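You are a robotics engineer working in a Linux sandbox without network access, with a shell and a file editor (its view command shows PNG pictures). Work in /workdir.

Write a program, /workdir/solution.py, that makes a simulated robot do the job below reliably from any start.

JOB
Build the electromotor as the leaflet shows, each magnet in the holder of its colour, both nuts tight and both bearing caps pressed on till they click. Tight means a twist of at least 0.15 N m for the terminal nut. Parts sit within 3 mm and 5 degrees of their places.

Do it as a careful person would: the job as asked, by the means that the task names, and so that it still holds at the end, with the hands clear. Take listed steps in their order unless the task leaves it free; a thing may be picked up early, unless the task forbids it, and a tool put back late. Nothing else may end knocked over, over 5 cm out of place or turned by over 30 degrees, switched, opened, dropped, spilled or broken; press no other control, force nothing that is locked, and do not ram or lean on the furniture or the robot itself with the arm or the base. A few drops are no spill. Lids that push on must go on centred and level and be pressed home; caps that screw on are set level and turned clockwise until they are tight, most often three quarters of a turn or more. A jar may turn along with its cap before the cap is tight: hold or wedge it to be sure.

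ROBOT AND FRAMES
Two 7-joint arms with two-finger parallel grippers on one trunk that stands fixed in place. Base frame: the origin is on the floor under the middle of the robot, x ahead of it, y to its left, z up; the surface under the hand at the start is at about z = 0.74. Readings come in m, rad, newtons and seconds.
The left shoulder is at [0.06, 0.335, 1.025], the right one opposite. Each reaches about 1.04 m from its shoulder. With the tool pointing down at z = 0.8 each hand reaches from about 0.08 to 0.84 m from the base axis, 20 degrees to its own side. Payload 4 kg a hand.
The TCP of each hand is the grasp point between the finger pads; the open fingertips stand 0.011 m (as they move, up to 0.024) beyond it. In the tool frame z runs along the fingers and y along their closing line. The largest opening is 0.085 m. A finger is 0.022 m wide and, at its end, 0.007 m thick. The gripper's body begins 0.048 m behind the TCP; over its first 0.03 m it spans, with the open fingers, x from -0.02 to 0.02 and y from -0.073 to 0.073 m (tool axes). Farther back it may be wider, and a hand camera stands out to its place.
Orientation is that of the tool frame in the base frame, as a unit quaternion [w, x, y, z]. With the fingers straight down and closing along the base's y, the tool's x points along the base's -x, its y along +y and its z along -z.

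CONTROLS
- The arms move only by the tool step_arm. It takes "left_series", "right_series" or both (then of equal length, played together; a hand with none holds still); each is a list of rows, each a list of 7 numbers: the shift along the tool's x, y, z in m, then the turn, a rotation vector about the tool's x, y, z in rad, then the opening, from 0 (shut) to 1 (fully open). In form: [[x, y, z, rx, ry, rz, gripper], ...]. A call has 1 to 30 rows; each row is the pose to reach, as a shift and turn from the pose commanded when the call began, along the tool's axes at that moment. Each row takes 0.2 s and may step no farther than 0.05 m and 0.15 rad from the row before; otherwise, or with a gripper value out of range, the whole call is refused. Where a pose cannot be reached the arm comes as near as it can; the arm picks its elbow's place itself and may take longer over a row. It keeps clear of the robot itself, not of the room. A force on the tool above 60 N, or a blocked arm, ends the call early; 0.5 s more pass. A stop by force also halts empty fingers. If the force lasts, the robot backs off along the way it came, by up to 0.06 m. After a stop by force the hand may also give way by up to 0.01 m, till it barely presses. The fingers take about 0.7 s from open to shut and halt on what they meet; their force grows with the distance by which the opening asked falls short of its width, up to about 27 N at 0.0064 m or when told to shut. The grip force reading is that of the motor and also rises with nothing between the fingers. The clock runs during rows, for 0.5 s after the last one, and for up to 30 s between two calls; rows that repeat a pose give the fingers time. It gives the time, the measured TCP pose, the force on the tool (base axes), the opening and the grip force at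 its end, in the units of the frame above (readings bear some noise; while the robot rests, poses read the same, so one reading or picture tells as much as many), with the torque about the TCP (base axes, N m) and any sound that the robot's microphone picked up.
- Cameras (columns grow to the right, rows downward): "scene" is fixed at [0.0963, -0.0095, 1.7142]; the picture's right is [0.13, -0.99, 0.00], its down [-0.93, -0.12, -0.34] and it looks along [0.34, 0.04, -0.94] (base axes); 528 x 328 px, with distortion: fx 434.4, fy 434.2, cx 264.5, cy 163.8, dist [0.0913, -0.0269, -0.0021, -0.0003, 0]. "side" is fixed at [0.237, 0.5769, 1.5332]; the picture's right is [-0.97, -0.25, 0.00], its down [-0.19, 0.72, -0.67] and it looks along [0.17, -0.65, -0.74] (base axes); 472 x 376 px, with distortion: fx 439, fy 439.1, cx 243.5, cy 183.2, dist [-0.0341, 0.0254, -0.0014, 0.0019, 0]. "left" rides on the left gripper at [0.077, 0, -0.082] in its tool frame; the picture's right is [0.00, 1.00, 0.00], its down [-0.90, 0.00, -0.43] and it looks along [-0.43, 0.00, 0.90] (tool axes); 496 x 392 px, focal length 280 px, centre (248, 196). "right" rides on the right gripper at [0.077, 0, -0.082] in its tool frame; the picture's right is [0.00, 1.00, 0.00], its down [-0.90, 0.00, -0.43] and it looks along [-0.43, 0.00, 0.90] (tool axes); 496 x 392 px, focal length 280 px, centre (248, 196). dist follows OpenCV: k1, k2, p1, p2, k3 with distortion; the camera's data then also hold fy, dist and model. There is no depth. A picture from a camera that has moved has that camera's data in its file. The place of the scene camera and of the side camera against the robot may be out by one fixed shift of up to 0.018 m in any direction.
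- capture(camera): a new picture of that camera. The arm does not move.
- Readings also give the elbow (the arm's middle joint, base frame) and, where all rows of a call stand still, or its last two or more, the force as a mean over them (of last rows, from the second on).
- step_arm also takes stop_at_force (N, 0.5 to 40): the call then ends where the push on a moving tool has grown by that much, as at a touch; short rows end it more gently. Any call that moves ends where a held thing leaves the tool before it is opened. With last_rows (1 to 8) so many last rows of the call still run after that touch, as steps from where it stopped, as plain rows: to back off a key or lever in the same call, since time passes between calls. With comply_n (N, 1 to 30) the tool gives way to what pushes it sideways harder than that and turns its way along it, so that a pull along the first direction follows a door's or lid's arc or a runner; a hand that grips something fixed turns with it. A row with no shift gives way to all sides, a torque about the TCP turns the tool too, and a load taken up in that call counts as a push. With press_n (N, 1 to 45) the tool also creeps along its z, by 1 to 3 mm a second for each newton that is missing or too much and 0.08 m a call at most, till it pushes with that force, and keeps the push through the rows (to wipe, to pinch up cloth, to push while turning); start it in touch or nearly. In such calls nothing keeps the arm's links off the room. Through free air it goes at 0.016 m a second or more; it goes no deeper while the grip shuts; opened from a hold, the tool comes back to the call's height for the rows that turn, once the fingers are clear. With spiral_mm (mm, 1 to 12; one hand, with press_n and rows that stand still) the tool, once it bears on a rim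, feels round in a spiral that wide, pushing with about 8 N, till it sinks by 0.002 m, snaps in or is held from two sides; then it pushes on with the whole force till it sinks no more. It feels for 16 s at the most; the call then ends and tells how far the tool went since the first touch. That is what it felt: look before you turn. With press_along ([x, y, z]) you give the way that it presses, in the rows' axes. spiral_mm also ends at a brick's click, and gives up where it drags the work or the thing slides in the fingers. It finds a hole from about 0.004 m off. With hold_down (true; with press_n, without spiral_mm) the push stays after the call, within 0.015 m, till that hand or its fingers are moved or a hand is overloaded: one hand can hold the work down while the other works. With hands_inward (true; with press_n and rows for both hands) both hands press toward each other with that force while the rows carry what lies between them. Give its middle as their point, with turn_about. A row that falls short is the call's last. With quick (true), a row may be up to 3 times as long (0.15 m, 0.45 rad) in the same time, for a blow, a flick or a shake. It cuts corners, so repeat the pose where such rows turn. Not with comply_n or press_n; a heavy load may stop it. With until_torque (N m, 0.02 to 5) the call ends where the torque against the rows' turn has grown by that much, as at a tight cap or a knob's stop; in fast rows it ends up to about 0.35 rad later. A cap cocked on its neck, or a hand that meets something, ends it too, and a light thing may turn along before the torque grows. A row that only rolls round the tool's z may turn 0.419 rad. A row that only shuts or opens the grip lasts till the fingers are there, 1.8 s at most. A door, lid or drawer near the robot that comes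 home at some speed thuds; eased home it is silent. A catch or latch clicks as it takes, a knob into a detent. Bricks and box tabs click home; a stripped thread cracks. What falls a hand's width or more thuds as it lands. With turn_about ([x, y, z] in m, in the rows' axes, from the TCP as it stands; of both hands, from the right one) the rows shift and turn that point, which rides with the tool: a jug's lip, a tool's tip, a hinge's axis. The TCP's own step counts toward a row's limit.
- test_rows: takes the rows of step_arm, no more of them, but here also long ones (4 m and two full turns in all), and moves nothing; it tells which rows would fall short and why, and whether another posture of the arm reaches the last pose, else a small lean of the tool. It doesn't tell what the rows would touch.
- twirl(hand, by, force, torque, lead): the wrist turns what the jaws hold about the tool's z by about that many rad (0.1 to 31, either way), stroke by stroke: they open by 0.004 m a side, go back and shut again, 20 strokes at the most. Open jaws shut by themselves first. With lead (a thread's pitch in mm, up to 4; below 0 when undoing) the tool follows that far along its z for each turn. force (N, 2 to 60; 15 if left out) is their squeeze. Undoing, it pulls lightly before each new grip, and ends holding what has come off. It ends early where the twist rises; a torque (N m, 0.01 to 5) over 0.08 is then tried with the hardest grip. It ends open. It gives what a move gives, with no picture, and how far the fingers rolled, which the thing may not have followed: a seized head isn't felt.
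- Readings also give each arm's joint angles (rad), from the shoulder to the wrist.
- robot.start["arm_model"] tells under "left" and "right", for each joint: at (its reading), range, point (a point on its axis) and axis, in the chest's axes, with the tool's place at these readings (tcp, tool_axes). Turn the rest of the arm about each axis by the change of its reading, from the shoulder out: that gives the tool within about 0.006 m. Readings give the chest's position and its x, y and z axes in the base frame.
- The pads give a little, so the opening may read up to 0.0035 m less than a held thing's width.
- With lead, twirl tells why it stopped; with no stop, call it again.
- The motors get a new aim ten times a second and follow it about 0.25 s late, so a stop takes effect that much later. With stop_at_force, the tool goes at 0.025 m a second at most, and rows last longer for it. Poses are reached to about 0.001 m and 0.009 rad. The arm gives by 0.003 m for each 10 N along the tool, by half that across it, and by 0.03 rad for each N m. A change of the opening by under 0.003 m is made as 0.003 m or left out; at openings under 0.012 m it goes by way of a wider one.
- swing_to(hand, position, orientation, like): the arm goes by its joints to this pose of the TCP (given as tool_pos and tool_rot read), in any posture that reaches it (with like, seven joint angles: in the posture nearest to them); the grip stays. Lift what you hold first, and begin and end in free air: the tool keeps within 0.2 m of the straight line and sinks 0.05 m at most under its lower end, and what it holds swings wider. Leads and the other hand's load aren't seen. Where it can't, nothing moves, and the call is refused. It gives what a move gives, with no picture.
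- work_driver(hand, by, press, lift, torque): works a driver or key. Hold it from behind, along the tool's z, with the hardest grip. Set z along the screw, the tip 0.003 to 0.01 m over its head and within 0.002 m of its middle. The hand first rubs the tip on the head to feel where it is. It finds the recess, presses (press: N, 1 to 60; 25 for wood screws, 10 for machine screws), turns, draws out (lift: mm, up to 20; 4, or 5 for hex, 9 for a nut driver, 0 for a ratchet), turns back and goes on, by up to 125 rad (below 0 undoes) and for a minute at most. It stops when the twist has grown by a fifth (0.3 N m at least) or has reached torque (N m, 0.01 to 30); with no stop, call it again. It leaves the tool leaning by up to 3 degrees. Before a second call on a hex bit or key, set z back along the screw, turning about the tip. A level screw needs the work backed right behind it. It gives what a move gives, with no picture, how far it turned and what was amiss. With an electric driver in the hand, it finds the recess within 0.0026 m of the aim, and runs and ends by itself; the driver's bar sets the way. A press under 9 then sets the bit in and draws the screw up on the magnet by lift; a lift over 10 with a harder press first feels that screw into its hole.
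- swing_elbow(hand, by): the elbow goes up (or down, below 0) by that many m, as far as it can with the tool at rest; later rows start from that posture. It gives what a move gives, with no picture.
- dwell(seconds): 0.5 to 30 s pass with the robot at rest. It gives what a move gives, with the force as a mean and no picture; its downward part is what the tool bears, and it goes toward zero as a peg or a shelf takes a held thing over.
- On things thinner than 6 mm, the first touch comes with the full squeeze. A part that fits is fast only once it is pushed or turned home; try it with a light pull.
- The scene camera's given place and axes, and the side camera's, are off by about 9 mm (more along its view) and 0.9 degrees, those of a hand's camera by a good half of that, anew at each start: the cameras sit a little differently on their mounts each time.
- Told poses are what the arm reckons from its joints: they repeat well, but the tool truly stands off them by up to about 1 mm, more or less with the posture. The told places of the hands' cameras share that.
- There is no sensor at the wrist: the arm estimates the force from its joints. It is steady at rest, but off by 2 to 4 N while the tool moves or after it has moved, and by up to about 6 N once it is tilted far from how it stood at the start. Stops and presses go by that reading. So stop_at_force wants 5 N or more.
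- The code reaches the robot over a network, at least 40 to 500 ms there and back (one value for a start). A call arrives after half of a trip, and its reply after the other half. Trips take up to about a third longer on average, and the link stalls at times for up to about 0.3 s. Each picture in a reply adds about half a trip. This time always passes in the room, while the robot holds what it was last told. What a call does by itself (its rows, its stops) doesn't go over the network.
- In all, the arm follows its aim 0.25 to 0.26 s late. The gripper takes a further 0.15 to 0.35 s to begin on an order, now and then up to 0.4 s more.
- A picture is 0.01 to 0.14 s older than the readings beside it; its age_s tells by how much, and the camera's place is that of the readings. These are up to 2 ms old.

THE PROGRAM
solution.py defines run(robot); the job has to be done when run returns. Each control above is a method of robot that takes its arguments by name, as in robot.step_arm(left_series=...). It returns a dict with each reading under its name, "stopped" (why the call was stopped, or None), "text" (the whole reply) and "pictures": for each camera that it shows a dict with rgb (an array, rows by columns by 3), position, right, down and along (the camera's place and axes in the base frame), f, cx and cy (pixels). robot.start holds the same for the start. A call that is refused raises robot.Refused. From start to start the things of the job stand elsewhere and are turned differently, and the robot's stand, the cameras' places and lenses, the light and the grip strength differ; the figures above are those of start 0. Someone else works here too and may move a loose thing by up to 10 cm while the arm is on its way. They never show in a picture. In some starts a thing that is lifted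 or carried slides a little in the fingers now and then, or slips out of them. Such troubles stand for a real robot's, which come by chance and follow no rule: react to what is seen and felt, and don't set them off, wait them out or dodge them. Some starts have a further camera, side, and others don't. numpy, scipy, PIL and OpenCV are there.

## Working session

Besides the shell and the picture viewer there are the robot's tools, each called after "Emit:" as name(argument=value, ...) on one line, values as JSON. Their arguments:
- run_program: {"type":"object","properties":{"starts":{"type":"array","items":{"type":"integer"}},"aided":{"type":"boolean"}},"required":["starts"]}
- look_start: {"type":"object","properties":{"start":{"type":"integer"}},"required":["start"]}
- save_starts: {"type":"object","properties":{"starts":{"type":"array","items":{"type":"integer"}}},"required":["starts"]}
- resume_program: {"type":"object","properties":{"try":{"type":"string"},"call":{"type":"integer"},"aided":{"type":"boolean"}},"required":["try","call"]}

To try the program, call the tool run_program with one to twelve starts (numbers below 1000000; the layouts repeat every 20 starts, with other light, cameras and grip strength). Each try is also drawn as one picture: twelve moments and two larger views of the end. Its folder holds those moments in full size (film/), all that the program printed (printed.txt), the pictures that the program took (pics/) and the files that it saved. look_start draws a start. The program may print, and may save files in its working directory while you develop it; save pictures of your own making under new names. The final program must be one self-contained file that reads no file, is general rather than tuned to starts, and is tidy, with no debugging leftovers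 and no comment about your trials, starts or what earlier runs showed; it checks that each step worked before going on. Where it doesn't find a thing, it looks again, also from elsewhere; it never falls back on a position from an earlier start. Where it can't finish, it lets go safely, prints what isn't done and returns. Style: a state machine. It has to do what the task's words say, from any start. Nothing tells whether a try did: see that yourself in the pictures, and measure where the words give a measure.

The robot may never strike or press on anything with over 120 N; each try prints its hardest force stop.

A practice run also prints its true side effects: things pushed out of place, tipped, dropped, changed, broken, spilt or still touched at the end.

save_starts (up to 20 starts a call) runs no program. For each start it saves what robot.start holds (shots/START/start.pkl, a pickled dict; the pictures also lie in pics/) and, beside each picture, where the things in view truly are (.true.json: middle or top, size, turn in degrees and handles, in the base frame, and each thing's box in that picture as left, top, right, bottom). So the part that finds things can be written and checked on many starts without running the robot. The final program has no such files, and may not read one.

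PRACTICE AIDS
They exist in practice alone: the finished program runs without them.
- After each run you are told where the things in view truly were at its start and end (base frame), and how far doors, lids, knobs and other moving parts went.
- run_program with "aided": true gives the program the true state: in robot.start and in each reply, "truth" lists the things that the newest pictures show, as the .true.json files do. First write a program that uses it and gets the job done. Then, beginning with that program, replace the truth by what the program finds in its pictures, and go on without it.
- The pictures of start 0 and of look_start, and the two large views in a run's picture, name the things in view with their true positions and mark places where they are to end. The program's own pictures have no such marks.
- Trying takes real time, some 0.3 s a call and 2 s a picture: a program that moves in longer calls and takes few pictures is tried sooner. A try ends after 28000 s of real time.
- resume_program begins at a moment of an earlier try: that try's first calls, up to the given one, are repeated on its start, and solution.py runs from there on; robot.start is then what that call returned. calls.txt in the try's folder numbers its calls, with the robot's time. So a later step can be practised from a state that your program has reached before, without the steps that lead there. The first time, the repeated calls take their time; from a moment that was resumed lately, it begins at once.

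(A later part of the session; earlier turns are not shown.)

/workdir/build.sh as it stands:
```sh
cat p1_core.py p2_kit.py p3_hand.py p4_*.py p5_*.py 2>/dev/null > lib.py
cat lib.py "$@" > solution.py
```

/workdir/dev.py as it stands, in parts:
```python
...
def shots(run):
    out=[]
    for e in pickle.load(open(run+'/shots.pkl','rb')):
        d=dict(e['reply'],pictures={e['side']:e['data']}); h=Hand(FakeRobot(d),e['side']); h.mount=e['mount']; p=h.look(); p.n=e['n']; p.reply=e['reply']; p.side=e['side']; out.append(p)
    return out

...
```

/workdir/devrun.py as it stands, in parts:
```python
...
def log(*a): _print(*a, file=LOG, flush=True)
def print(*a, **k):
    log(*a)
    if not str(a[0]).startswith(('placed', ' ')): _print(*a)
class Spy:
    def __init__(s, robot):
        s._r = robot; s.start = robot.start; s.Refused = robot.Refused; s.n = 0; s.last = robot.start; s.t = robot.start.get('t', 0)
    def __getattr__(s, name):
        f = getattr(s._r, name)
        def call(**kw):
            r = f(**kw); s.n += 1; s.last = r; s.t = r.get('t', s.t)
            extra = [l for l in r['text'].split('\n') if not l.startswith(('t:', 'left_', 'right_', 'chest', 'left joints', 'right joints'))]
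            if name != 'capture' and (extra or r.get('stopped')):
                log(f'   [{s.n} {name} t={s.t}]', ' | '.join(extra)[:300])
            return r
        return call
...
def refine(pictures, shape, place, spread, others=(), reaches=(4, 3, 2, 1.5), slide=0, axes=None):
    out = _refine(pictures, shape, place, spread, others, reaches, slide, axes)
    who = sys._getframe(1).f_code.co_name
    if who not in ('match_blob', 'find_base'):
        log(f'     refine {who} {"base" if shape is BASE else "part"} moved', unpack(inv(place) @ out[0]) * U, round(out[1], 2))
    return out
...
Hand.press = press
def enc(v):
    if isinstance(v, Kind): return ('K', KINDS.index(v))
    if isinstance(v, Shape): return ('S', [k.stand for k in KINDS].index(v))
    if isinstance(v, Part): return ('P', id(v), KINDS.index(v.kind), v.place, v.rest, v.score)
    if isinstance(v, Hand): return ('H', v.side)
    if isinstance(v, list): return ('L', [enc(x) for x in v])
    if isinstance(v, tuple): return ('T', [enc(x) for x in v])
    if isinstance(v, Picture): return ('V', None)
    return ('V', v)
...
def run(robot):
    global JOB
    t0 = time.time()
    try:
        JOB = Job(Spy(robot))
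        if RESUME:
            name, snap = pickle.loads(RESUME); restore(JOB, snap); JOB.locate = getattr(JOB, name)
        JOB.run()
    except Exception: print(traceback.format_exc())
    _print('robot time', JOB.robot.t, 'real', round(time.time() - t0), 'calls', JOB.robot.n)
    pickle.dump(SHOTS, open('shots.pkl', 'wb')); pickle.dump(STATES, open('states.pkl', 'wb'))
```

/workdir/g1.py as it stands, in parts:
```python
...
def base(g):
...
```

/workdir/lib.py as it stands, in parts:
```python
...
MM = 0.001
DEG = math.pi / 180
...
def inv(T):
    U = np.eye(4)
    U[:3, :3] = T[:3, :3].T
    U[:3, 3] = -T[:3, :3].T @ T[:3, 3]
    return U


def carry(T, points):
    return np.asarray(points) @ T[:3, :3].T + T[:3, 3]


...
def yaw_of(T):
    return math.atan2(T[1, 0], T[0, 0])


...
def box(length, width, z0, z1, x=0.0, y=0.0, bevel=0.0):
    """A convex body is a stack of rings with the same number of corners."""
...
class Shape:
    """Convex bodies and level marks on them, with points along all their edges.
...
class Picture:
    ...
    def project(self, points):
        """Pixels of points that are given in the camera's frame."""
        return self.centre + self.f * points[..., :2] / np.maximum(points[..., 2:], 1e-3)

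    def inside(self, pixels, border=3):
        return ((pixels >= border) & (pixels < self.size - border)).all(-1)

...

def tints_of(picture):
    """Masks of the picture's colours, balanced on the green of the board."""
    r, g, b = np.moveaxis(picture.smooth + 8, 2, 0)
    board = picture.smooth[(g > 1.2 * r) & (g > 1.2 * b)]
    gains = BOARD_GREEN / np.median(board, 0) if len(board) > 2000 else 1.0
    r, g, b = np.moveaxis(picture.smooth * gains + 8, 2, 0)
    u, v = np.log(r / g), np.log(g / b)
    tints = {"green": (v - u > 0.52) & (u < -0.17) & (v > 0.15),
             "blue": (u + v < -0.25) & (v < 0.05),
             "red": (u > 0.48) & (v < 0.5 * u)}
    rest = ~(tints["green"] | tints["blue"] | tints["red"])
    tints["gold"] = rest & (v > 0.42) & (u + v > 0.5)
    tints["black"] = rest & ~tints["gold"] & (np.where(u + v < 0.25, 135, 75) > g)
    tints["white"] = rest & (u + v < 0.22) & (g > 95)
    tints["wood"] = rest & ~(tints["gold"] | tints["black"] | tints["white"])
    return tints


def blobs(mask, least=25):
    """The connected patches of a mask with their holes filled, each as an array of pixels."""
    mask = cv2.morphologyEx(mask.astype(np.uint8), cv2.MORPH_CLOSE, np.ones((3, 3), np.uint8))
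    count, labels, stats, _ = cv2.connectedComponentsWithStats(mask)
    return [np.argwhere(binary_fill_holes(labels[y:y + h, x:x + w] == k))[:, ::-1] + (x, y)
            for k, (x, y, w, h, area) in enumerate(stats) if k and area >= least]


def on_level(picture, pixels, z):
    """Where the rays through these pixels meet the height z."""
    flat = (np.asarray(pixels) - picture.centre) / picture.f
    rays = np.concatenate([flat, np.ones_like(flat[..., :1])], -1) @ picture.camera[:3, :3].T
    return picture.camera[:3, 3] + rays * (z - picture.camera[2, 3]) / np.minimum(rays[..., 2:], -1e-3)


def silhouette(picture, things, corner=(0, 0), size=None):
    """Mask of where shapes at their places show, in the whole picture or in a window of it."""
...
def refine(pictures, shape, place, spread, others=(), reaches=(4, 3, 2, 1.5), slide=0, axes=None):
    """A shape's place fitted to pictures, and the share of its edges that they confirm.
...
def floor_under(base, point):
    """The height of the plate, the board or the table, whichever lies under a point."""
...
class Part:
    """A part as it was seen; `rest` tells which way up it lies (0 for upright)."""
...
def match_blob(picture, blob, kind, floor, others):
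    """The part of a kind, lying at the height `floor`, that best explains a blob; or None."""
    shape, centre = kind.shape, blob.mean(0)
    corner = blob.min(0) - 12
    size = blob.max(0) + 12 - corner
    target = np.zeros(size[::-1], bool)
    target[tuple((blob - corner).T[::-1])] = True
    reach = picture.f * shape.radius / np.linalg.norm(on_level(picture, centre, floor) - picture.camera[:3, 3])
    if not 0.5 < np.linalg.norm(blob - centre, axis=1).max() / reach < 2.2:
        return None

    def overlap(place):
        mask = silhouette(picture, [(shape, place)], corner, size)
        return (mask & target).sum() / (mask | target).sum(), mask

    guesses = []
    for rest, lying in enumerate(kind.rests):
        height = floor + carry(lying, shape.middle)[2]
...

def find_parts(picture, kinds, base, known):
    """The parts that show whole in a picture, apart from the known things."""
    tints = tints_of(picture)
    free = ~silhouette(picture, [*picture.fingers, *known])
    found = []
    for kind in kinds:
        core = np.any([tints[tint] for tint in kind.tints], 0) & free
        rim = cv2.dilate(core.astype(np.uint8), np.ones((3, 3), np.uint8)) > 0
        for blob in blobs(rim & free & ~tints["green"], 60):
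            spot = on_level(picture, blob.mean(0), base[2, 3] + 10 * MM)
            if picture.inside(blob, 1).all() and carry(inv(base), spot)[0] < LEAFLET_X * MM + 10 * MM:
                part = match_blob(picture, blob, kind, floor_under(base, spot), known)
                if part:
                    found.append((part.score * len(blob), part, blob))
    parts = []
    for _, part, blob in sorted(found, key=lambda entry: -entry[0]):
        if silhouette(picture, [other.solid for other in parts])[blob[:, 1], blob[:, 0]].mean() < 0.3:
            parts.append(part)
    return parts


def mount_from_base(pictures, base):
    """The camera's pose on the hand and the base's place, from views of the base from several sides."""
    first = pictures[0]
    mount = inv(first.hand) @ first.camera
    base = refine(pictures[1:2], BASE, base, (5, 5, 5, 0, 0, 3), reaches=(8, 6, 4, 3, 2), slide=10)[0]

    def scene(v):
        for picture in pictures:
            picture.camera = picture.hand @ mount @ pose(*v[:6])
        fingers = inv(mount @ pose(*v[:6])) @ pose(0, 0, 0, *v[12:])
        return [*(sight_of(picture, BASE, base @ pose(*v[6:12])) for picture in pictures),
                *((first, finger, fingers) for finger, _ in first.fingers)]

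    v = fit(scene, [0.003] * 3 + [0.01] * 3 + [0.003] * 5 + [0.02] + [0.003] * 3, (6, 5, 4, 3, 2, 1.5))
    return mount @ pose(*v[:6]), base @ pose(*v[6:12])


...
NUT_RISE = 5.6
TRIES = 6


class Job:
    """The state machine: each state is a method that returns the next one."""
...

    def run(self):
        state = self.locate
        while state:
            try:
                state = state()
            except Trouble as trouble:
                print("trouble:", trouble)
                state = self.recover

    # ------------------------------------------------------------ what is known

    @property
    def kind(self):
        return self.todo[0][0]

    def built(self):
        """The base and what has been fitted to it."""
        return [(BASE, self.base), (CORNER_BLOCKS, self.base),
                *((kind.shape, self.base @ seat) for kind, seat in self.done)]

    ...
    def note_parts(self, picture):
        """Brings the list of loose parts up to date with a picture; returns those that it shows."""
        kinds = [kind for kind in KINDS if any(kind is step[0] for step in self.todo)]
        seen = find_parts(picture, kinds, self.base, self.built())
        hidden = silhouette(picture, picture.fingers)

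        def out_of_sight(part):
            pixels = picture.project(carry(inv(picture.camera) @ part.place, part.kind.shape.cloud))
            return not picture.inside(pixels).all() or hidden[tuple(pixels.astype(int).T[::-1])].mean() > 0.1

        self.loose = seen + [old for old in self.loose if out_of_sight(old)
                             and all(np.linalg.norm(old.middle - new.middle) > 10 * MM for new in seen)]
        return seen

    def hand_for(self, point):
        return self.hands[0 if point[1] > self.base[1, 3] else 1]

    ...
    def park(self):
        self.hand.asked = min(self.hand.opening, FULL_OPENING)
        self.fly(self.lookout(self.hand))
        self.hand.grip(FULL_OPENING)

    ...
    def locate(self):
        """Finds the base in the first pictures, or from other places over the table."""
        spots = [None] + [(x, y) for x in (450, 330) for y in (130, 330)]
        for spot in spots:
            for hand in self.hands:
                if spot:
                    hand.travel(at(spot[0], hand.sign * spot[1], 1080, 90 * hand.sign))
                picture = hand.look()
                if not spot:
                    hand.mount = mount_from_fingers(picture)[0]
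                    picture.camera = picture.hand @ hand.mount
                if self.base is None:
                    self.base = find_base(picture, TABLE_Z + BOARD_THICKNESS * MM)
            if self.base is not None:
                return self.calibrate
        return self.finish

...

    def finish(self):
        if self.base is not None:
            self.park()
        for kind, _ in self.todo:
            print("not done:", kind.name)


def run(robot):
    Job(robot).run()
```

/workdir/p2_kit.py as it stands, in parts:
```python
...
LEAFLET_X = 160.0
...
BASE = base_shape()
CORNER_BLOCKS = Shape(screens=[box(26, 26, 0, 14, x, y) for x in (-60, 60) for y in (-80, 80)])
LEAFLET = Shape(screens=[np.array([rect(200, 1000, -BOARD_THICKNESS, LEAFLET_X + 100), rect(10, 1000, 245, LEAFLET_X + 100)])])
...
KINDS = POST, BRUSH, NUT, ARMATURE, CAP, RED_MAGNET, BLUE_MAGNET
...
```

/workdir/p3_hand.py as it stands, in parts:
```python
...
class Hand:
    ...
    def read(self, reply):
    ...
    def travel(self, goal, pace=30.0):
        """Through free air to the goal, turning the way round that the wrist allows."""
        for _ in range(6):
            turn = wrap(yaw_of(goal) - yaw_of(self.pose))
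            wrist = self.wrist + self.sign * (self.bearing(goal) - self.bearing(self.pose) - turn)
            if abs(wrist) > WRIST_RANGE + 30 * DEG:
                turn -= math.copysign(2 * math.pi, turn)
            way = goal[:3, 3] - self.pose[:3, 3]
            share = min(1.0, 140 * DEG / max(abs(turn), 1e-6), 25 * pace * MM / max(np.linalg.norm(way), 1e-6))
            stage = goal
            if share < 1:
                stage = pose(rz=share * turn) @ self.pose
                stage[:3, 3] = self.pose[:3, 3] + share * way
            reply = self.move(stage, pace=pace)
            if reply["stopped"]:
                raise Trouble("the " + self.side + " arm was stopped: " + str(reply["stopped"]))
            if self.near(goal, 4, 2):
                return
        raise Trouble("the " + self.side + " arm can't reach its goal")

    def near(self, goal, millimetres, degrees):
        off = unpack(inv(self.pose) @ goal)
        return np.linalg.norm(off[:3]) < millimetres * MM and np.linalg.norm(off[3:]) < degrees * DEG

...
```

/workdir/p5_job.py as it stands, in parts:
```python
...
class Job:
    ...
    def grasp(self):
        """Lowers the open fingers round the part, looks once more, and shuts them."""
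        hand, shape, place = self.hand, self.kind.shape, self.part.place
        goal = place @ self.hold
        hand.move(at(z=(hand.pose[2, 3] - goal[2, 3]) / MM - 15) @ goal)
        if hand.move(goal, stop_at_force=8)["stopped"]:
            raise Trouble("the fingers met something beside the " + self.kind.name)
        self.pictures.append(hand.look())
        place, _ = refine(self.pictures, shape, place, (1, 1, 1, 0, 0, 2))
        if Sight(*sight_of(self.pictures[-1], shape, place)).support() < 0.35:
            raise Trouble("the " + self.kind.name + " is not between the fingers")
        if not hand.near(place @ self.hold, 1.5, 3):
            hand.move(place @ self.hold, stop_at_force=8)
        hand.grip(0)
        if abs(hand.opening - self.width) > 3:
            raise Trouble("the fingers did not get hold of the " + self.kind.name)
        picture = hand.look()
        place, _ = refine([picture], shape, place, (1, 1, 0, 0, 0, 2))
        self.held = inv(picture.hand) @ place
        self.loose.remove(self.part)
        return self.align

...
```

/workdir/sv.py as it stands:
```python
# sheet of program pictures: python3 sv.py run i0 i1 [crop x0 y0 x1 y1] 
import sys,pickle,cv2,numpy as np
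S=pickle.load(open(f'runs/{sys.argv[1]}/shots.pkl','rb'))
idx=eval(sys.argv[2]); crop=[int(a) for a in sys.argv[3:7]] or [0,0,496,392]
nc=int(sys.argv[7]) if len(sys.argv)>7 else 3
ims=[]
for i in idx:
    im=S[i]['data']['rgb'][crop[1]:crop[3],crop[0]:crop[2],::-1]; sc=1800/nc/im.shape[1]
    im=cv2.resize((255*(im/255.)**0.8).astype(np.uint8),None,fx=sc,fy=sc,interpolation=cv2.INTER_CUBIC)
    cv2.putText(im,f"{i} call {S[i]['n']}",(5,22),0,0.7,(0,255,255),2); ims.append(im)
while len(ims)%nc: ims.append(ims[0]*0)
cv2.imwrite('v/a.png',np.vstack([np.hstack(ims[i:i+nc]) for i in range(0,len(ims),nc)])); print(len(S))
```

```bash
cd /workdir; head -75 runs/015_start0/log.txt | cut -c1-330; rm -rf runs/015_start0/.link; head -200 runs/015_start0/log.txt > /tmp/l; mv /tmp/l runs/015_start0/log.txt; python3 sv.py 015_start1 "[11,13,16,17]" 0 0 496 392 2
```

```text
locate call 0 t=0.0 bearing post left  open 85.3 wrist 156
   [1 shot 0]
   [2 shot 1]
calibrate call 2 t=0.0 bearing post left [ -3.3 166.2 344.8   0.   -0.1  -0.2] open 85.3 wrist 156
   [8 shot 2]
   [10 shot 3]
   [12 shot 4]
   [14 shot 5]
     refine mount_from_base base moved [ 3.67 -1.24 -0.07  0.    0.   -0.25] 0.93
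   [17 shot 6]
   [19 shot 7]
   [21 shot 8]
   [23 shot 9]
   [25 shot 10]
     refine mount_from_base base moved [0.64 0.62 0.52 0.   0.   0.38] 0.97
   [28 shot 11]
choose call 28 t=52.8 bearing post left [ 25.7 269.7 219.6   0.3   0.2 179.7] open 85.3 wrist -7
search call 28 t=52.8 bearing post left [ 25.7 269.7 219.6   0.3   0.2 179.7] open 85.3 wrist -7
   [29 shot 12]
   [31 shot 13]
   [34 shot 14]
choose call 34 t=61.1 bearing post left [   0.    99.9  199.6   -0.3   -0.  -179.8] open 85.3 wrist -36
approach call 34 t=61.1 bearing post left [   0.    99.9  199.6   -0.3   -0.  -179.8] open 85.3 wrist -36
   [36 shot 15]
   [38 shot 16]
trouble: the bearing post is not where it was
recover call 38 t=67.5 bearing post left [ -79.4  170.2  112.8   -0.2   -0.1 -179.9] open 28.4 wrist -32
choose call 38 t=67.5 bearing post left [ -79.4  170.2  112.8   -0.2   -0.1 -179.9] open 28.4 wrist -32
search call 38 t=67.5 bearing post left [ -79.4  170.2  112.8   -0.2   -0.1 -179.9] open 28.4 wrist -32
   [40 shot 17]
   [42 shot 18]
   [45 shot 19]
choose call 45 t=77.9 bearing post left [ -0.6  99.8 200.7   0.2  -0.1 180. ] open 85.3 wrist -35
approach call 45 t=77.9 bearing post left [ -0.6  99.8 200.7   0.2  -0.1 180. ] open 85.3 wrist -35
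   [47 shot 20]
   [49 shot 21]
trouble: the bearing post is not where it was
recover call 49 t=84.5 bearing post left [ -79.5  170.   113.3   -0.     0.1 -179.7] open 28.4 wrist -33
choose call 49 t=84.5 bearing post left [ -79.5  170.   113.3   -0.     0.1 -179.7] open 28.4 wrist -33
search call 49 t=84.5 bearing post left [ -79.5  170.   113.3   -0.     0.1 -179.7] open 28.4 wrist -33
   [51 shot 22]
   [53 shot 23]
   [56 shot 24]
choose call 56 t=95.0 bearing post left [  -0.8   99.6  200.3   -0.    -0.1 -179.9] open 85.3 wrist -36
approach call 56 t=95.0 bearing post left [  -0.8   99.6  200.3   -0.    -0.1 -179.9] open 85.3 wrist -36
   [58 shot 25]
grasp call 58 t=98.9 bearing post left [ -84.7  240.4  112.6   -0.3   -0.3 -176.8] open 27.5 wrist -19
   [61 shot 26]
     refine grasp part moved [-0.04  0.19 -0.01  0.    0.   -0.51] 0.81
   [63 shot 27]
     refine grasp part moved [ 0.12 -0.6   0.    0.    0.    0.61] 0.83
align call 63 t=107.0 bearing post left [ -79.3  235.7   47.4    0.3    0.6 -179.8] open 11.9 wrist -24
   [67 shot 28]
     refine align part moved [-0.29 -0.06  1.11 -0.05 -1.    0.04] 0.84
     refine align part moved [ 0.12 -0.06  0.   -0.03 -0.39 -0.03] 0.84
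     refine align base moved [ 0.15 -0.18  0.05  0.    0.    0.02] 0.92
insert call 67 t=114.2 bearing post left [  0.4 -58.1  85.3  -0.   -0.6 179.8] open 11.9 wrist -55
   [68 step_arm t=117.9] stopped in row 10 (left hand): the force on the tool changed by as much as was asked; the commanded pose now lies on the row's line, as far along as the tool got
     press 12 {} [-0.35  0.18 -0.02  0.06 -0.09 -0.05] F [-2.1  0.3 10. ] open 11.9
release call 69 t=120.4 bearing post left [  0.3 -58.2  63.4  -0.9  -0.5 179.9] open 11.9 wrist -56
   [72 shot 29]
     refine release base moved [-0.03  0.1   0.06 -0.   -0.   -0.03] 0.97
     refine release part moved [-0.72 -0.01  1.03 -0.02 -0.34 -0.01] 0.86
placed bearing post [-0.72 -0.01  1.03 -0.02 -0.34 -0.01] 0.8629032258064516
choose call 72 t=123.8 bearing post left [ -0.1 -58.2 101.5  -0.8  -0.7 179.9] open 19.1 wrist -55
approach call 72 t=123.8 bearing post left [ -0.1 -58.2 101.5  -0.8  -0.7 179.9] open 19.1 wrist -55
   [75 shot 30]
trouble: the bearing post is not where it was
recover call 75 t=129.2 bearing post left [-79.9 170.1 113.   -0.2  -0.1 179.9] open 28.1 wrist -32
choose call 75 t=129.2 bearing post left [-79.9 170.1 113.   -0.2  -0.1 179.9] open 28.1 wrist -32
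approach call 75 t=129.2 bearing post left [-79.9 170.1 113.   -0.2  -0.1 179.9] open 28.1 wrist -32
   [76 step_arm t=132.3] left hand out of reach, approached as far as the arm can: row 5 (row 5: joint 4 at its end (1 is at the shoulder); short by 0.008 m and 0.052 rad)
   [77 step_arm t=133.7] left hand out of reach, approached as far as the arm can: row 1 (row 1: joint 4 at its end (1 is at the shoulder); short by 0.017 m and 0.122 rad)
   [78 step_arm t=134.8] left hand out of reach, approached as far as the arm can: row 1 (row 1: joint 4 at its end (1 is at the shoulder); short by 0.019 m and 0.122 rad)
   [79 step_arm t=136.0] left hand out of reach, approached as far as the arm can: row 1 (row 1: joint 4 at its end (1 is at the shoulder); short by 0.018 m and 0.122 rad)
54
```

View /workdir/v/a.png

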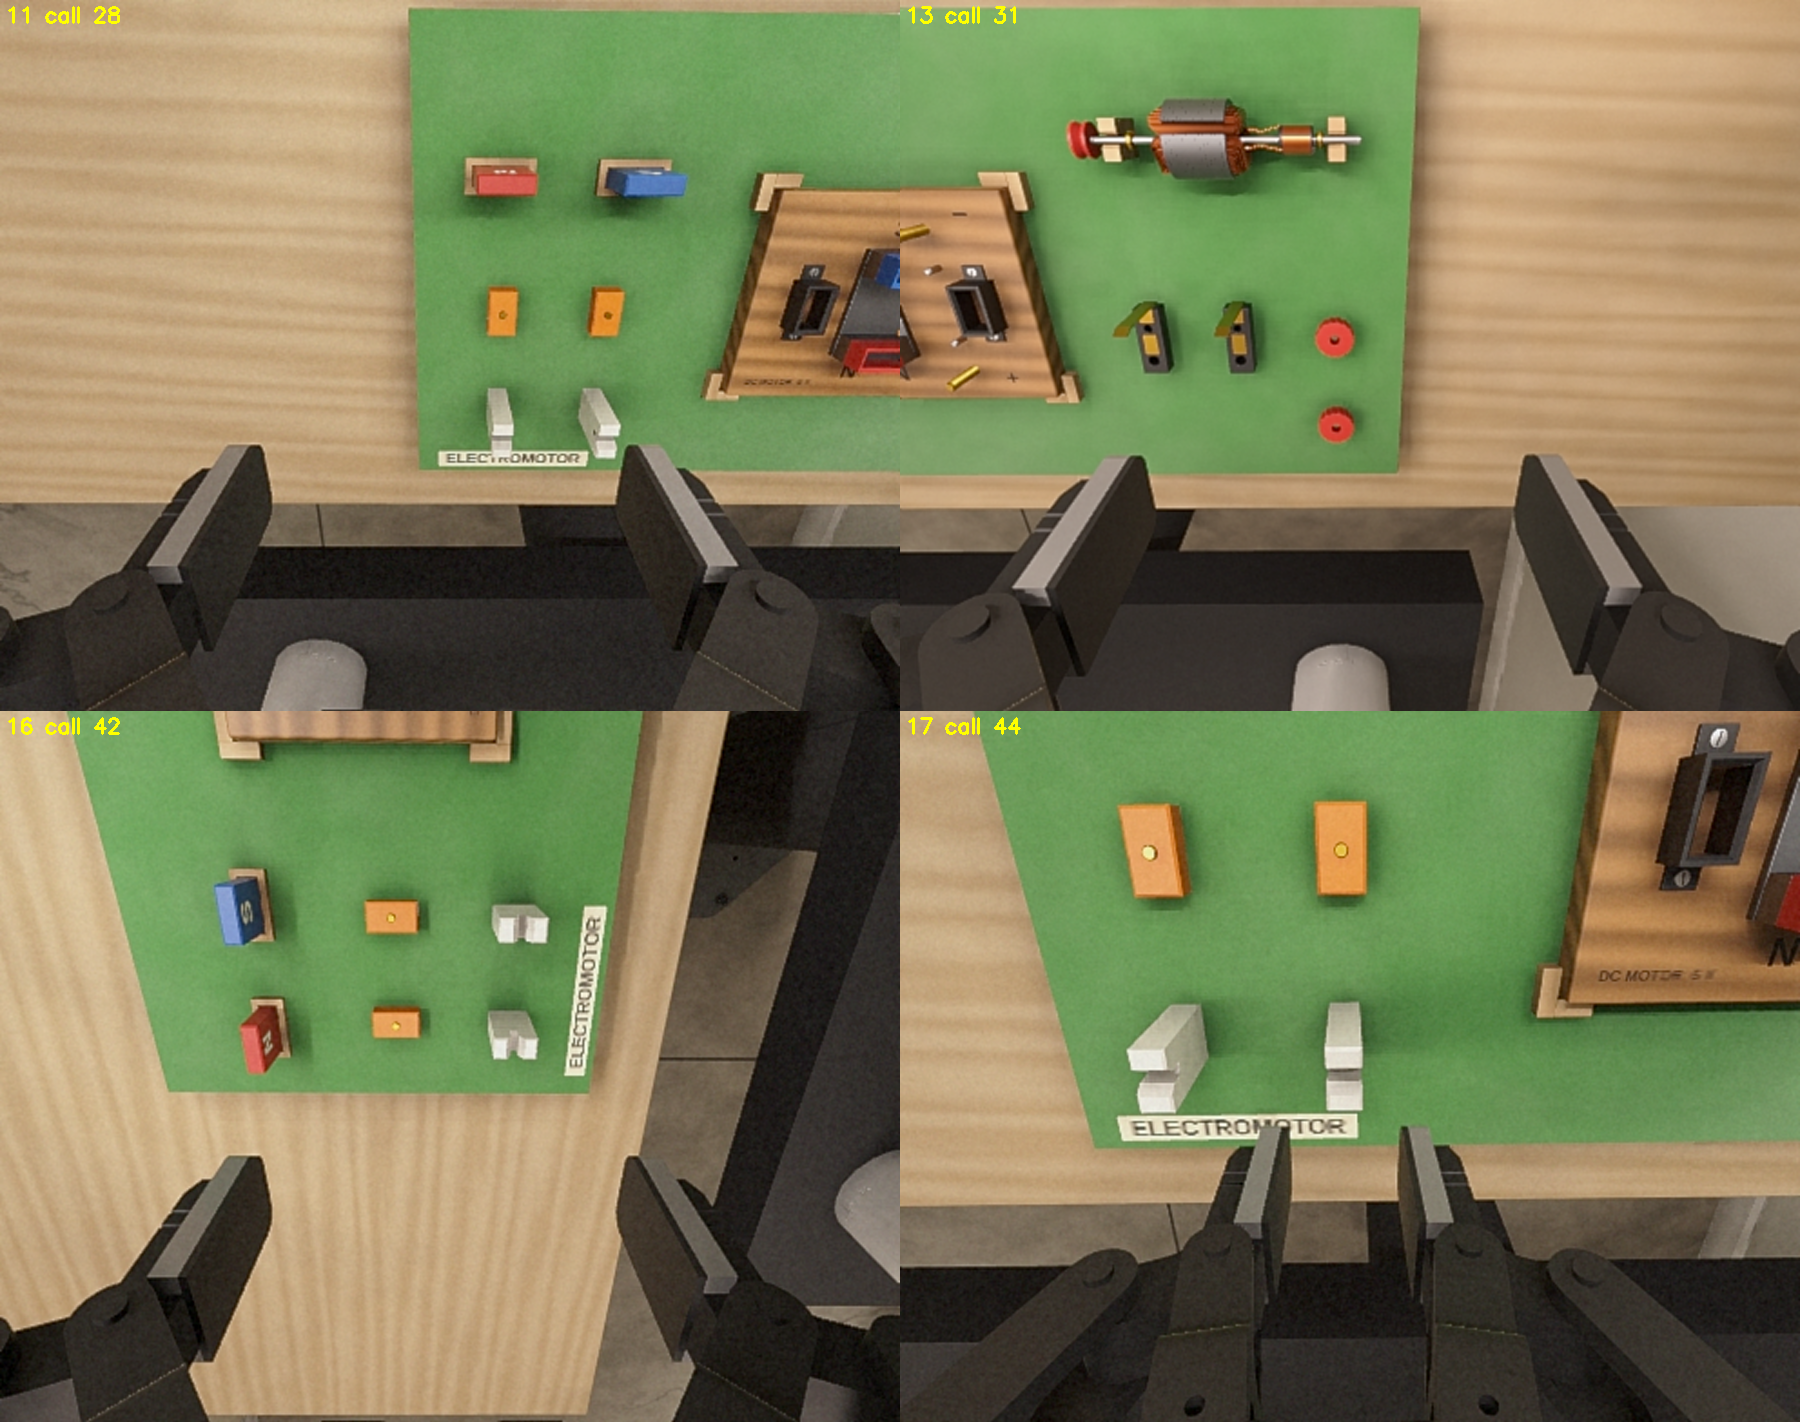

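```bash
cd /workdir && cat > t5.py <<'EOF'
from dev import *
S=shots('runs/015_start1'); E=pickle.load(open('runs/015_start1/shots.pkl','rb'))
B=E[16]['job']['job']['base'][1]
k=496/900
def w(i,px,z): return [(carry(inv(B),on_level(S[i],np.array(q)*k,B[2,3]+z*MM))*1e3).round(1) for q in px]
print('label',w(16,[(584,906-711),(606,907-711),(584,1075-711),(564,1075-711)],0))
print('blocks',w(11,[(757,173),(803,175),(755,208),(706,373),(704,398),(733,399)],20))
print('board',w(16,[(168,1090-711),(589,1091-711)],0), w(11,[(409,9),(420,468)],0), w(13,[(1420-900,9),(1398-900,471)],0))
print('table edge',w(11,[(100,503),(850,505)],-25))
EOF
python3 t5.py; python3 - <<'EOF'
import json
for n in range(20):
    T=json.load(open(f'/workdir/shots/{n}/pics/000_scene.true.json'))['things']
    print(n,[ (t['centre'][:2]) for t in T if t['name']=='motor base'],end=' ')
EOF
```

```text
label [array([-121.5,  165.3,    0.2]), array([-134.5,  165.8,    0.2]), array([-135. ,  275.6,    0.3]), array([-121.4,  275.7,    0.3])]
blocks [array([ 74.9, 103.4,  19.9]), array([74.1, 78.4, 19.9]), array([56.7, 99.6, 20. ]), array([-45.9, 103.3,  20.1]), array([-64.3, 100.5,  20.1]), array([-65. ,  81.2,  20.1])]
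board [array([148.7, 288.1,  -0.1]), array([-139.9,  287.9,    0.3])] [array([149.6, 288.8,  -0.1]), array([-137.3,  288.1,    0.3])] [array([ 148.1, -310. ,   -0.3]), array([-138.1, -310. ,    0.1])]
table edge [array([-193.9,  557.2,  -24.5]), array([-195.2,  -74.4,  -24.7])]
0 [[0.42, 0.035]] 1 [[0.47, -0.065]] 2 [[0.47, -0.015]] 3 [[0.42, 0.035]] 4 [[0.52, 0.085]] 5 [[0.42, -0.015]] 6 [[0.42, 0.035]] 7 [[0.47, -0.015]] 8 [[0.42, 0.035]] 9 [[0.47, 0.035]] 10 [[0.52, -0.015]] 11 [[0.42, 0.085]] 12 [[0.42, 0.085]] 13 [[0.47, -0.015]] 14 [[0.47, 0.035]] 15 [[0.42, 0.135]] 16 [[0.42, 0.035]] 17 [[0.47, 0.135]] 18 [[0.42, -0.065]] 19 [[0.47, -0.015]] 
```

```bash
cd /workdir && python3 - <<'EOF'
s=open('p2_kit.py').read()
s=s.replace('CORNER_BLOCKS = Shape(screens=[box(26, 26, 0, 14, x, y) for x in (-60, 60) for y in (-80, 80)])',
 'CORNER_BLOCKS = Shape(screens=[box(30, 30, 0, 10, x, y) for x in (-60, 60) for y in (-80, 80)])\nLABEL = Shape(screens=[box(18, 115, -5, 0, -128.2, 220.5)])')
open('p2_kit.py','w').write(s)
s=open('p4_see.py').read()
old=s[s.index('def find_parts'):s.index('def mount_from_base')]
new='''def find_parts(picture, kinds, base, known):
    """The parts that show whole on or beside the board, apart from the known things."""
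    free = ~silhouette(picture, [*picture.fingers, *known, (LABEL, base)])
    found = []
    for kind in kinds:
        for blob in blobs(picture.tinted(kind) & free, 60):
            spot = on_level(picture, blob.mean(0), base[2, 3] + 10 * MM)
            x, y, _ = carry(inv(base), spot) / MM
            if picture.inside(blob, 1).all() and abs(x) < LEAFLET_X + 10 and abs(y) < 420:
                part = match_blob(picture, blob, kind, floor_under(base, spot), known)
                if part:
                    found.append((part.score * len(blob), part, blob))
    parts = []
    for _, part, blob in sorted(found, key=lambda entry: -entry[0]):
        if silhouette(picture, [other.solid for other in parts])[blob[:, 1], blob[:, 0]].mean() < 0.3:
            parts.append(part)
    return parts


def follow(picture, part, known):
    """A part fitted anew where it was last seen; None if it is no longer there."""
    place, support = refine([picture], *part.solid, (3, 3, 0, 0, 0, 6), known, slide=4)
    area = silhouette(picture, [(part.kind.shape, place)]) & ~silhouette(picture, picture.fingers)
    if support > 0.45 and picture.tinted(part.kind)[area].mean() > 0.7:
        return Part(part.kind, place, part.rest, 0.9 * support * (0.85 if part.rest else 1))
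    return None


'''
s=s.replace(old,new)
s=s.replace('picture.tinted(kind)','tinted(picture, kind)').replace('picture.tinted(part.kind)','tinted(picture, part.kind)')
s=s.replace('def tints_of(picture):','@functools.lru_cache(maxsize=2)\ndef tints_of(picture):')
s=s.replace('def blobs(','''def tinted(picture, kind):
    """Mask of a kind's colours, with their blurred rim."""
    tints = tints_of(picture)
    core = np.any([tints[tint] for tint in kind.tints], 0).astype(np.uint8)
    return (cv2.dilate(core, np.ones((3, 3), np.uint8)) > 0) & ~tints["green"]


def blobs(''')
open('p4_see.py','w').write(s)

s=open('p5_job.py').read()
old=s[s.index('    def run(self):'):s.index('    # ------------------------------------------------------------ what is known')]
new='''    def run(self):
        state = self.locate
        for _ in range(MOST_STATES):
            try:
                state = state()
            except (Trouble, self.robot.Refused) as trouble:
                print("trouble:", trouble)
                state = self.recover
            if state is None:
                break
        self.finish()

'''
s=s.replace(old,new).replace('TRIES = 6\n','TRIES = 6\nMOST_STATES = 300\n')
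s=s.replace('return self.finish','return None')
old=s[s.index('    def finish(self):'):s.index('def run(robot)')]
new='''    def finish(self):
        try:
            if self.base is not None:
                self.park()
        except (Trouble, self.robot.Refused) as trouble:
            print("trouble:", trouble)
        for kind, _ in self.todo:
            print("not done:", kind.name)


'''
s=s.replace(old,new)
old=s[s.index('        hidden = silhouette(picture, picture.fingers)'):s.index('    def hand_for')]
new='''        hidden, unseen = silhouette(picture, picture.fingers), []
        for old in self.loose:
            rivals = [new for new in seen if np.linalg.norm(old.middle - new.middle) < 15 * MM]
            pixels = picture.project(carry(inv(picture.camera) @ old.place, old.kind.shape.cloud))
            if picture.inside(pixels).all() and hidden[tuple(pixels.astype(int).T[::-1])].mean() < 0.1:
                again = follow(picture, old, self.built())
                if again and all(again.score > rival.score for rival in rivals):
                    seen = [new for new in seen if new not in rivals] + [again]
            elif not rivals:
                unseen.append(old)
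        self.loose = seen + unseen
        return seen

'''
s=s.replace(old,new)
open('p5_job.py','w').write(s)

s=open('p3_hand.py').read()
s=s.replace('''            if self.near(goal, 4, 2):
                return
''','''            if self.near(goal, 4, 2):
                return
            if "out of reach" in reply["text"] and not self.near(stage, 4, 2):
                break
''')
open('p3_hand.py','w').write(s)

s=open('devrun.py').read()
s=s.replace("            r = f(**kw); s.n += 1;","            if time.time() - T0 > 1200 or s.n > 1200: raise Guard()\n            r = f(**kw); s.n += 1;")
s=s.replace("class Spy:","T0 = time.time()\nclass Guard(BaseException): pass\nclass Spy:").replace("    except Exception: print(traceback","    except (Exception, Guard): print(traceback")
s=s.replace("if who not in ('match_blob', 'find_base'):","if who not in ('match_blob', 'find_base', 'follow'):")
s=s.replace("def enc(v):",'''_note = Job.note_parts
def note_parts(self, picture):
    seen = _note(self, picture)
    log('     seen', '; '.join(f'{p.kind.name[-6:]} r{p.rest} {(carry(inv(self.base), p.middle)*1e3).round().astype(int).tolist()} {yaw_of(p.place)/DEG:.0f} s{p.score:.2f}' for p in seen))
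    return seen
Job.note_parts = note_parts
def enc(v):''')
open('devrun.py','w').write(s)
EOF
sh build.sh devrun.py; cat > t6.py <<'EOF'
import sys; sys.argv+=[''];
from dev import *
import time
run=sys.argv[1]
S=shots('runs/'+run); E=pickle.load(open(f'runs/{run}/shots.pkl','rb'))
for i in eval(sys.argv[2]):
    B=E[i]['job']['job']['base'][1]; t=time.time()
    F=find_parts(S[i],KINDS,B,[(BASE,B),(CORNER_BLOCKS,B)])
    print(i,f'{time.time()-t:.1f}s','; '.join(f'{p.kind.name[-6:]} r{p.rest} {(carry(inv(B), p.middle)*1e3).round().astype(int).tolist()} {yaw_of(p.place)/DEG:.0f} s{p.score:.2f}' for p in F))
EOF
python3 t6.py 015_start1 "[11,13,14,15,16,17]"; grep -n "while" lib.py
```

```text
11 0.9s magnet r0 [71, 165, 20] 1 s0.79; g post r0 [-79, 170, 24] 0 s0.81; ng cap r0 [-9, 170, 7] 1 s0.93; ng cap r0 [-9, 235, 7] 1 s0.93; magnet r0 [71, 240, 20] 1 s0.76; g post r0 [-75, 235, 24] -177 s0.53
13 1.5s mature r0 [89, -208, 19] 0 s0.62; holder r0 [-27, -205, 25] -0 s0.61; holder r0 [-27, -150, 25] -0 s0.53; al nut r0 [-26, -265, 7] 15 s0.68; al nut r0 [-90, -265, 7] 16 s0.60
14 1.1s ng cap r0 [-10, 234, 7] 0 s0.93; magnet r0 [71, 164, 20] -1 s0.81; g post r0 [-80, 234, 24] 180 s0.68; magnet r0 [71, 240, 20] -2 s0.57; ng cap r0 [-10, 170, 7] 1 s0.72; g post r0 [-80, 170, 24] 0 s0.68
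15 1.5s mature r0 [90, -212, 19] -0 s0.54; al nut r0 [-25, -265, 7] 0 s0.66; holder r0 [-26, -150, 25] 1 s0.58; holder r0 [-26, -205, 25] 1 s0.51; al nut r0 [-90, -265, 7] 0 s0.65
16 1.3s magnet r0 [70, 165, 20] 5 s0.69; g post r0 [-80, 235, 24] 179 s0.86; magnet r0 [71, 241, 20] -179 s0.82; ng cap r0 [-9, 235, 7] -0 s0.95; g post r0 [-80, 170, 24] 179 s0.77; ng cap r0 [-9, 171, 7] 177 s0.70
17 0.6s ng cap r0 [-9, 235, 7] 180 s0.90; ng cap r0 [-9, 170, 7] 180 s0.89; g post r0 [-79, 235, 24] 0 s0.75; g post r0 [-79, 170, 24] 180 s0.83
1036:        while turns > 0:
```

```bash
cd /workdir && sed -i 's/place, _ = refine(self.pictures, shape, place, (1, 1, 1, 0, 0, 2))/place, _ = refine(self.pictures, shape, place, (2, 2, 2, 0, 0, 3), reaches=(6, 4, 3, 2, 1.5))/' p5_job.py && sh build.sh devrun.py && python3 -m pyflakes solution.py 2>/dev/null | head
```

```text
(no output)
```

Emit:
run_program(starts=[0,1,2,3], aided=true)

```text
start 0: the program ran to its end; ended at 1147 s after 433 calls; force stops 0; side effects: none; picture: runs/016_start0/film.png
truly, at the start (base frame, m): bearing post middle [0.34, 0.27, 0.789], turned -90.0 degrees; bearing post middle [0.34, 0.205, 0.789], turned -90.0 degrees; wound armature middle [0.51, -0.173, 0.787], turned 0.0 degrees; red magnet block middle [0.49, 0.275, 0.785], turned -90.0 degrees; blue magnet block middle [0.49, 0.2, 0.785], turned -90.0 degrees; brush holder middle [0.394, -0.115, 0.79], turned -90.0 degrees; brush holder middle [0.394, -0.17, 0.79], turned -90.0 degrees; bearing cap middle [0.41, 0.27, 0.772], turned -90.0 degrees; bearing cap middle [0.41, 0.205, 0.772], turned -90.0 degrees; terminal nut middle [0.33, -0.23, 0.772], turned -90.0 degrees; terminal nut middle [0.395, -0.23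, 0.772], turned -90.0 degrees; electromotor leaflet middle [0.727, -0.065, 0.873], turned -97.0 degrees; motor base middle [0.42, 0.035, 0.786], turned -90.0 degrees; electromotor board middle [0.425, 0.025, 0.765], turned -90.0 degrees
truly, at the end (base frame, m): bearing post middle [0.42, 0.09, 0.805], turned -90.0 degrees; bearing post middle [0.42, -0.023, 0.805], turned -90.0 degrees; wound armature middle [0.51, -0.173, 0.787], turned 0.0 degrees; red magnet block middle [0.49, 0.275, 0.785], turned -90.0 degrees; blue magnet block middle [0.49, 0.2, 0.785], turned -90.0 degrees; brush holder middle [0.39, -0.003, 0.806], turned -93.0 degrees; brush holder middle [0.45, -0.003, 0.806], turned 90.0 degrees; bearing cap middle [0.41, 0.27, 0.772], turned -90.0 degrees; bearing cap middle [0.41, 0.205, 0.772], turned -90.0 degrees; terminal nut middle [0.392, -0.027, 0.789], turned -78.0 degrees; terminal nut middle [0.403, -0.003, 0.805], turned -78.0 degrees; motor base middle [0.42, 0.035, 0.786], turned -90.0 degrees; electromotor board middle [0.425, 0.025, 0.765], turned -90.0 degrees; electromotor leaflet middle [0.727, -0.065, 0.873], turned -97.0 degrees
trouble: the nut does not get tight
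trouble: the nut does not get tight
trouble: the nut does not get tight
trouble: the nut does not get tight
not done: terminal nut
not done: terminal nut
not done: armature
not done: bearing cap
not done: bearing cap
not done: red magnet
not done: blue magnet
robot time 1147.1 real 959 calls 433

start 1: the program ran to its end; ended at 674 s after 289 calls; force stops 0; side effects: none; picture: runs/016_start1/film.png
truly, at the start (base frame, m): bearing post middle [0.39, 0.17, 0.789], turned -90.0 degrees; bearing post middle [0.39, 0.105, 0.789], turned -90.0 degrees; wound armature middle [0.56, -0.273, 0.787], turned 0.0 degrees; red magnet block middle [0.54, 0.175, 0.785], turned -90.0 degrees; blue magnet block middle [0.54, 0.1, 0.785], turned -90.0 degrees; brush holder middle [0.444, -0.215, 0.79], turned -90.0 degrees; brush holder middle [0.444, -0.27, 0.79], turned -90.0 degrees; bearing cap middle [0.46, 0.17, 0.772], turned -90.0 degrees; bearing cap middle [0.46, 0.105, 0.772], turned -90.0 degrees; terminal nut middle [0.38, -0.33, 0.772], turned -90.0 degrees; terminal nut middle [0.445, -0.33, 0.772], turned -90.0 degrees; motor base middle [0.47, -0.065, 0.786], turned -90.0 degrees; electromotor board middle [0.475, -0.075, 0.765], turned -90.0 degrees
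truly, at the end (base frame, m): bearing post middle [0.469, -0.009, 0.805], turned -89.0 degrees; bearing post middle [0.471, -0.122, 0.805], turned -89.0 degrees; wound armature middle [0.56, -0.273, 0.787], turned 0.0 degrees; red magnet block middle [0.54, 0.175, 0.785], turned -90.0 degrees; blue magnet block middle [0.54, 0.1, 0.785], turned -90.0 degrees; brush holder middle [0.44, -0.103, 0.806], turned -89.0 degrees; brush holder middle [0.501, -0.102, 0.806], turned 91.0 degrees; bearing cap middle [0.46, 0.17, 0.772], turned -90.0 degrees; bearing cap middle [0.46, 0.105, 0.772], turned -90.0 degrees; terminal nut middle [0.426, -0.103, 0.8], turned -169.0 degrees; terminal nut middle [0.442, -0.084, 0.793], turned 47.0 degrees; motor base middle [0.47, -0.064, 0.786], turned -90.0 degrees; electromotor board middle [0.475, -0.075, 0.765], turned -90.0 degrees; electromotor leaflet middle [0.793, -0.076, 0.873], turned -105.0 degrees
trouble: the nut does not get tight
not done: terminal nut
not done: armature
not done: bearing cap
not done: bearing cap
not done: red magnet
not done: blue magnet
robot time 674.4 real 613 calls 289

start 2: the program ran to its end; ended at 577 s after 256 calls; force stops 0; side effects: none; picture: runs/016_start2/film.png
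truly, at the start (base frame, m): bearing post middle [0.39, 0.22, 0.789], turned -90.0 degrees; bearing post middle [0.39, 0.155, 0.789], turned -90.0 degrees; wound armature middle [0.56, -0.223, 0.787], turned 0.0 degrees; red magnet block middle [0.54, 0.225, 0.785], turned -90.0 degrees; blue magnet block middle [0.54, 0.15, 0.785], turned -90.0 degrees; brush holder middle [0.444, -0.165, 0.79], turned -90.0 degrees; brush holder middle [0.444, -0.22, 0.79], turned -90.0 degrees; bearing cap middle [0.46, 0.22, 0.772], turned -90.0 degrees; bearing cap middle [0.46, 0.155, 0.772], turned -90.0 degrees; terminal nut middle [0.38, -0.28, 0.772], turned -90.0 degrees; terminal nut middle [0.445, -0.28, 0.772], turned -90.0 degrees; motor base middle [0.47, -0.015, 0.786], turned -90.0 degrees; electromotor board middle [0.475, -0.025, 0.765], turned -90.0 degrees
truly, at the end (base frame, m): bearing post middle [0.47, 0.041, 0.805], turned -90.0 degrees; bearing post middle [0.469, -0.072, 0.805], turned -90.0 degrees; wound armature middle [0.56, -0.223, 0.787], turned 0.0 degrees; red magnet block middle [0.54, 0.225, 0.785], turned -90.0 degrees; blue magnet block middle [0.54, 0.15, 0.785], turned -90.0 degrees; brush holder middle [0.439, -0.052, 0.806], turned -93.0 degrees; brush holder middle [0.5, -0.052, 0.806], turned 90.0 degrees; bearing cap middle [0.46, 0.22, 0.772], turned -90.0 degrees; bearing cap middle [0.46, 0.155, 0.772], turned -90.0 degrees; terminal nut middle [0.421, -0.069, 0.791], turned -120.0 degrees; terminal nut middle [0.456, -0.032, 0.793], turned -90.0 degrees; motor base middle [0.469, -0.014, 0.786], turned -90.0 degrees; electromotor board middle [0.475, -0.025, 0.765], turned -90.0 degrees; electromotor leaflet middle [0.785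, 0.06, 0.873], turned -100.0 degrees
trouble: the nut does not get tight
trouble: the nut does not get tight
not done: terminal nut
not done: terminal nut
not done: armature
not done: bearing cap
not done: bearing cap
not done: red magnet
not done: blue magnet
robot time 577.2 real 445 calls 256

start 3: the program ran to its end; ended at 1022 s after 386 calls; force stops 0; side effects: none; picture: runs/016_start3/film.png
truly, at the start (base frame, m): bearing post middle [0.34, 0.27, 0.789], turned -90.0 degrees; bearing post middle [0.34, 0.205, 0.789], turned -90.0 degrees; wound armature middle [0.51, -0.173, 0.787], turned 0.0 degrees; red magnet block middle [0.49, 0.275, 0.785], turned -90.0 degrees; blue magnet block middle [0.49, 0.2, 0.785], turned -90.0 degrees; brush holder middle [0.394, -0.115, 0.79], turned -90.0 degrees; brush holder middle [0.394, -0.17, 0.79], turned -90.0 degrees; bearing cap middle [0.41, 0.27, 0.772], turned -90.0 degrees; bearing cap middle [0.41, 0.205, 0.772], turned -90.0 degrees; terminal nut middle [0.33, -0.23, 0.772], turned -90.0 degrees; terminal nut middle [0.395, -0.23, 0.772], turned -90.0 degrees; electromotor leaflet middle [0.732, 0.142, 0.873], turned -101.0 degrees; motor base middle [0.42, 0.035, 0.786], turned -90.0 degrees; electromotor board middle [0.425, 0.025, 0.765], turned -90.0 degrees
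truly, at the end (base frame, m): bearing post middle [0.42, 0.09, 0.805], turned -89.0 degrees; bearing post middle [0.419, -0.023, 0.805], turned -90.0 degrees; wound armature middle [0.51, -0.173, 0.787], turned 0.0 degrees; red magnet block middle [0.49, 0.275, 0.785], turned -90.0 degrees; blue magnet block middle [0.49, 0.2, 0.785], turned -90.0 degrees; brush holder middle [0.389, -0.003, 0.806], turned -90.0 degrees; brush holder middle [0.45, -0.003, 0.806], turned 89.0 degrees; bearing cap middle [0.41, 0.27, 0.772], turned -90.0 degrees; bearing cap middle [0.41, 0.205, 0.772], turned -90.0 degrees; terminal nut middle [0.363, 0.017, 0.788], turned 128.0 degrees; terminal nut middle [0.395, 0.016, 0.788], turned 135.0 degrees; motor base middle [0.42, 0.035, 0.786], turned -90.0 degrees; electromotor board middle [0.425, 0.025, 0.765], turned -90.0 degrees; electromotor leaflet middle [0.732, 0.142, 0.873], turned -101.0 degrees
trouble: the nut does not get tight
trouble: the terminal nut is not where it was
trouble: the nut does not get tight
not done: terminal nut
not done: terminal nut
not done: armature
not done: bearing cap
not done: bearing cap
not done: red magnet
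not done: blue magnet
robot time 1021.4 real 736 calls 386
```

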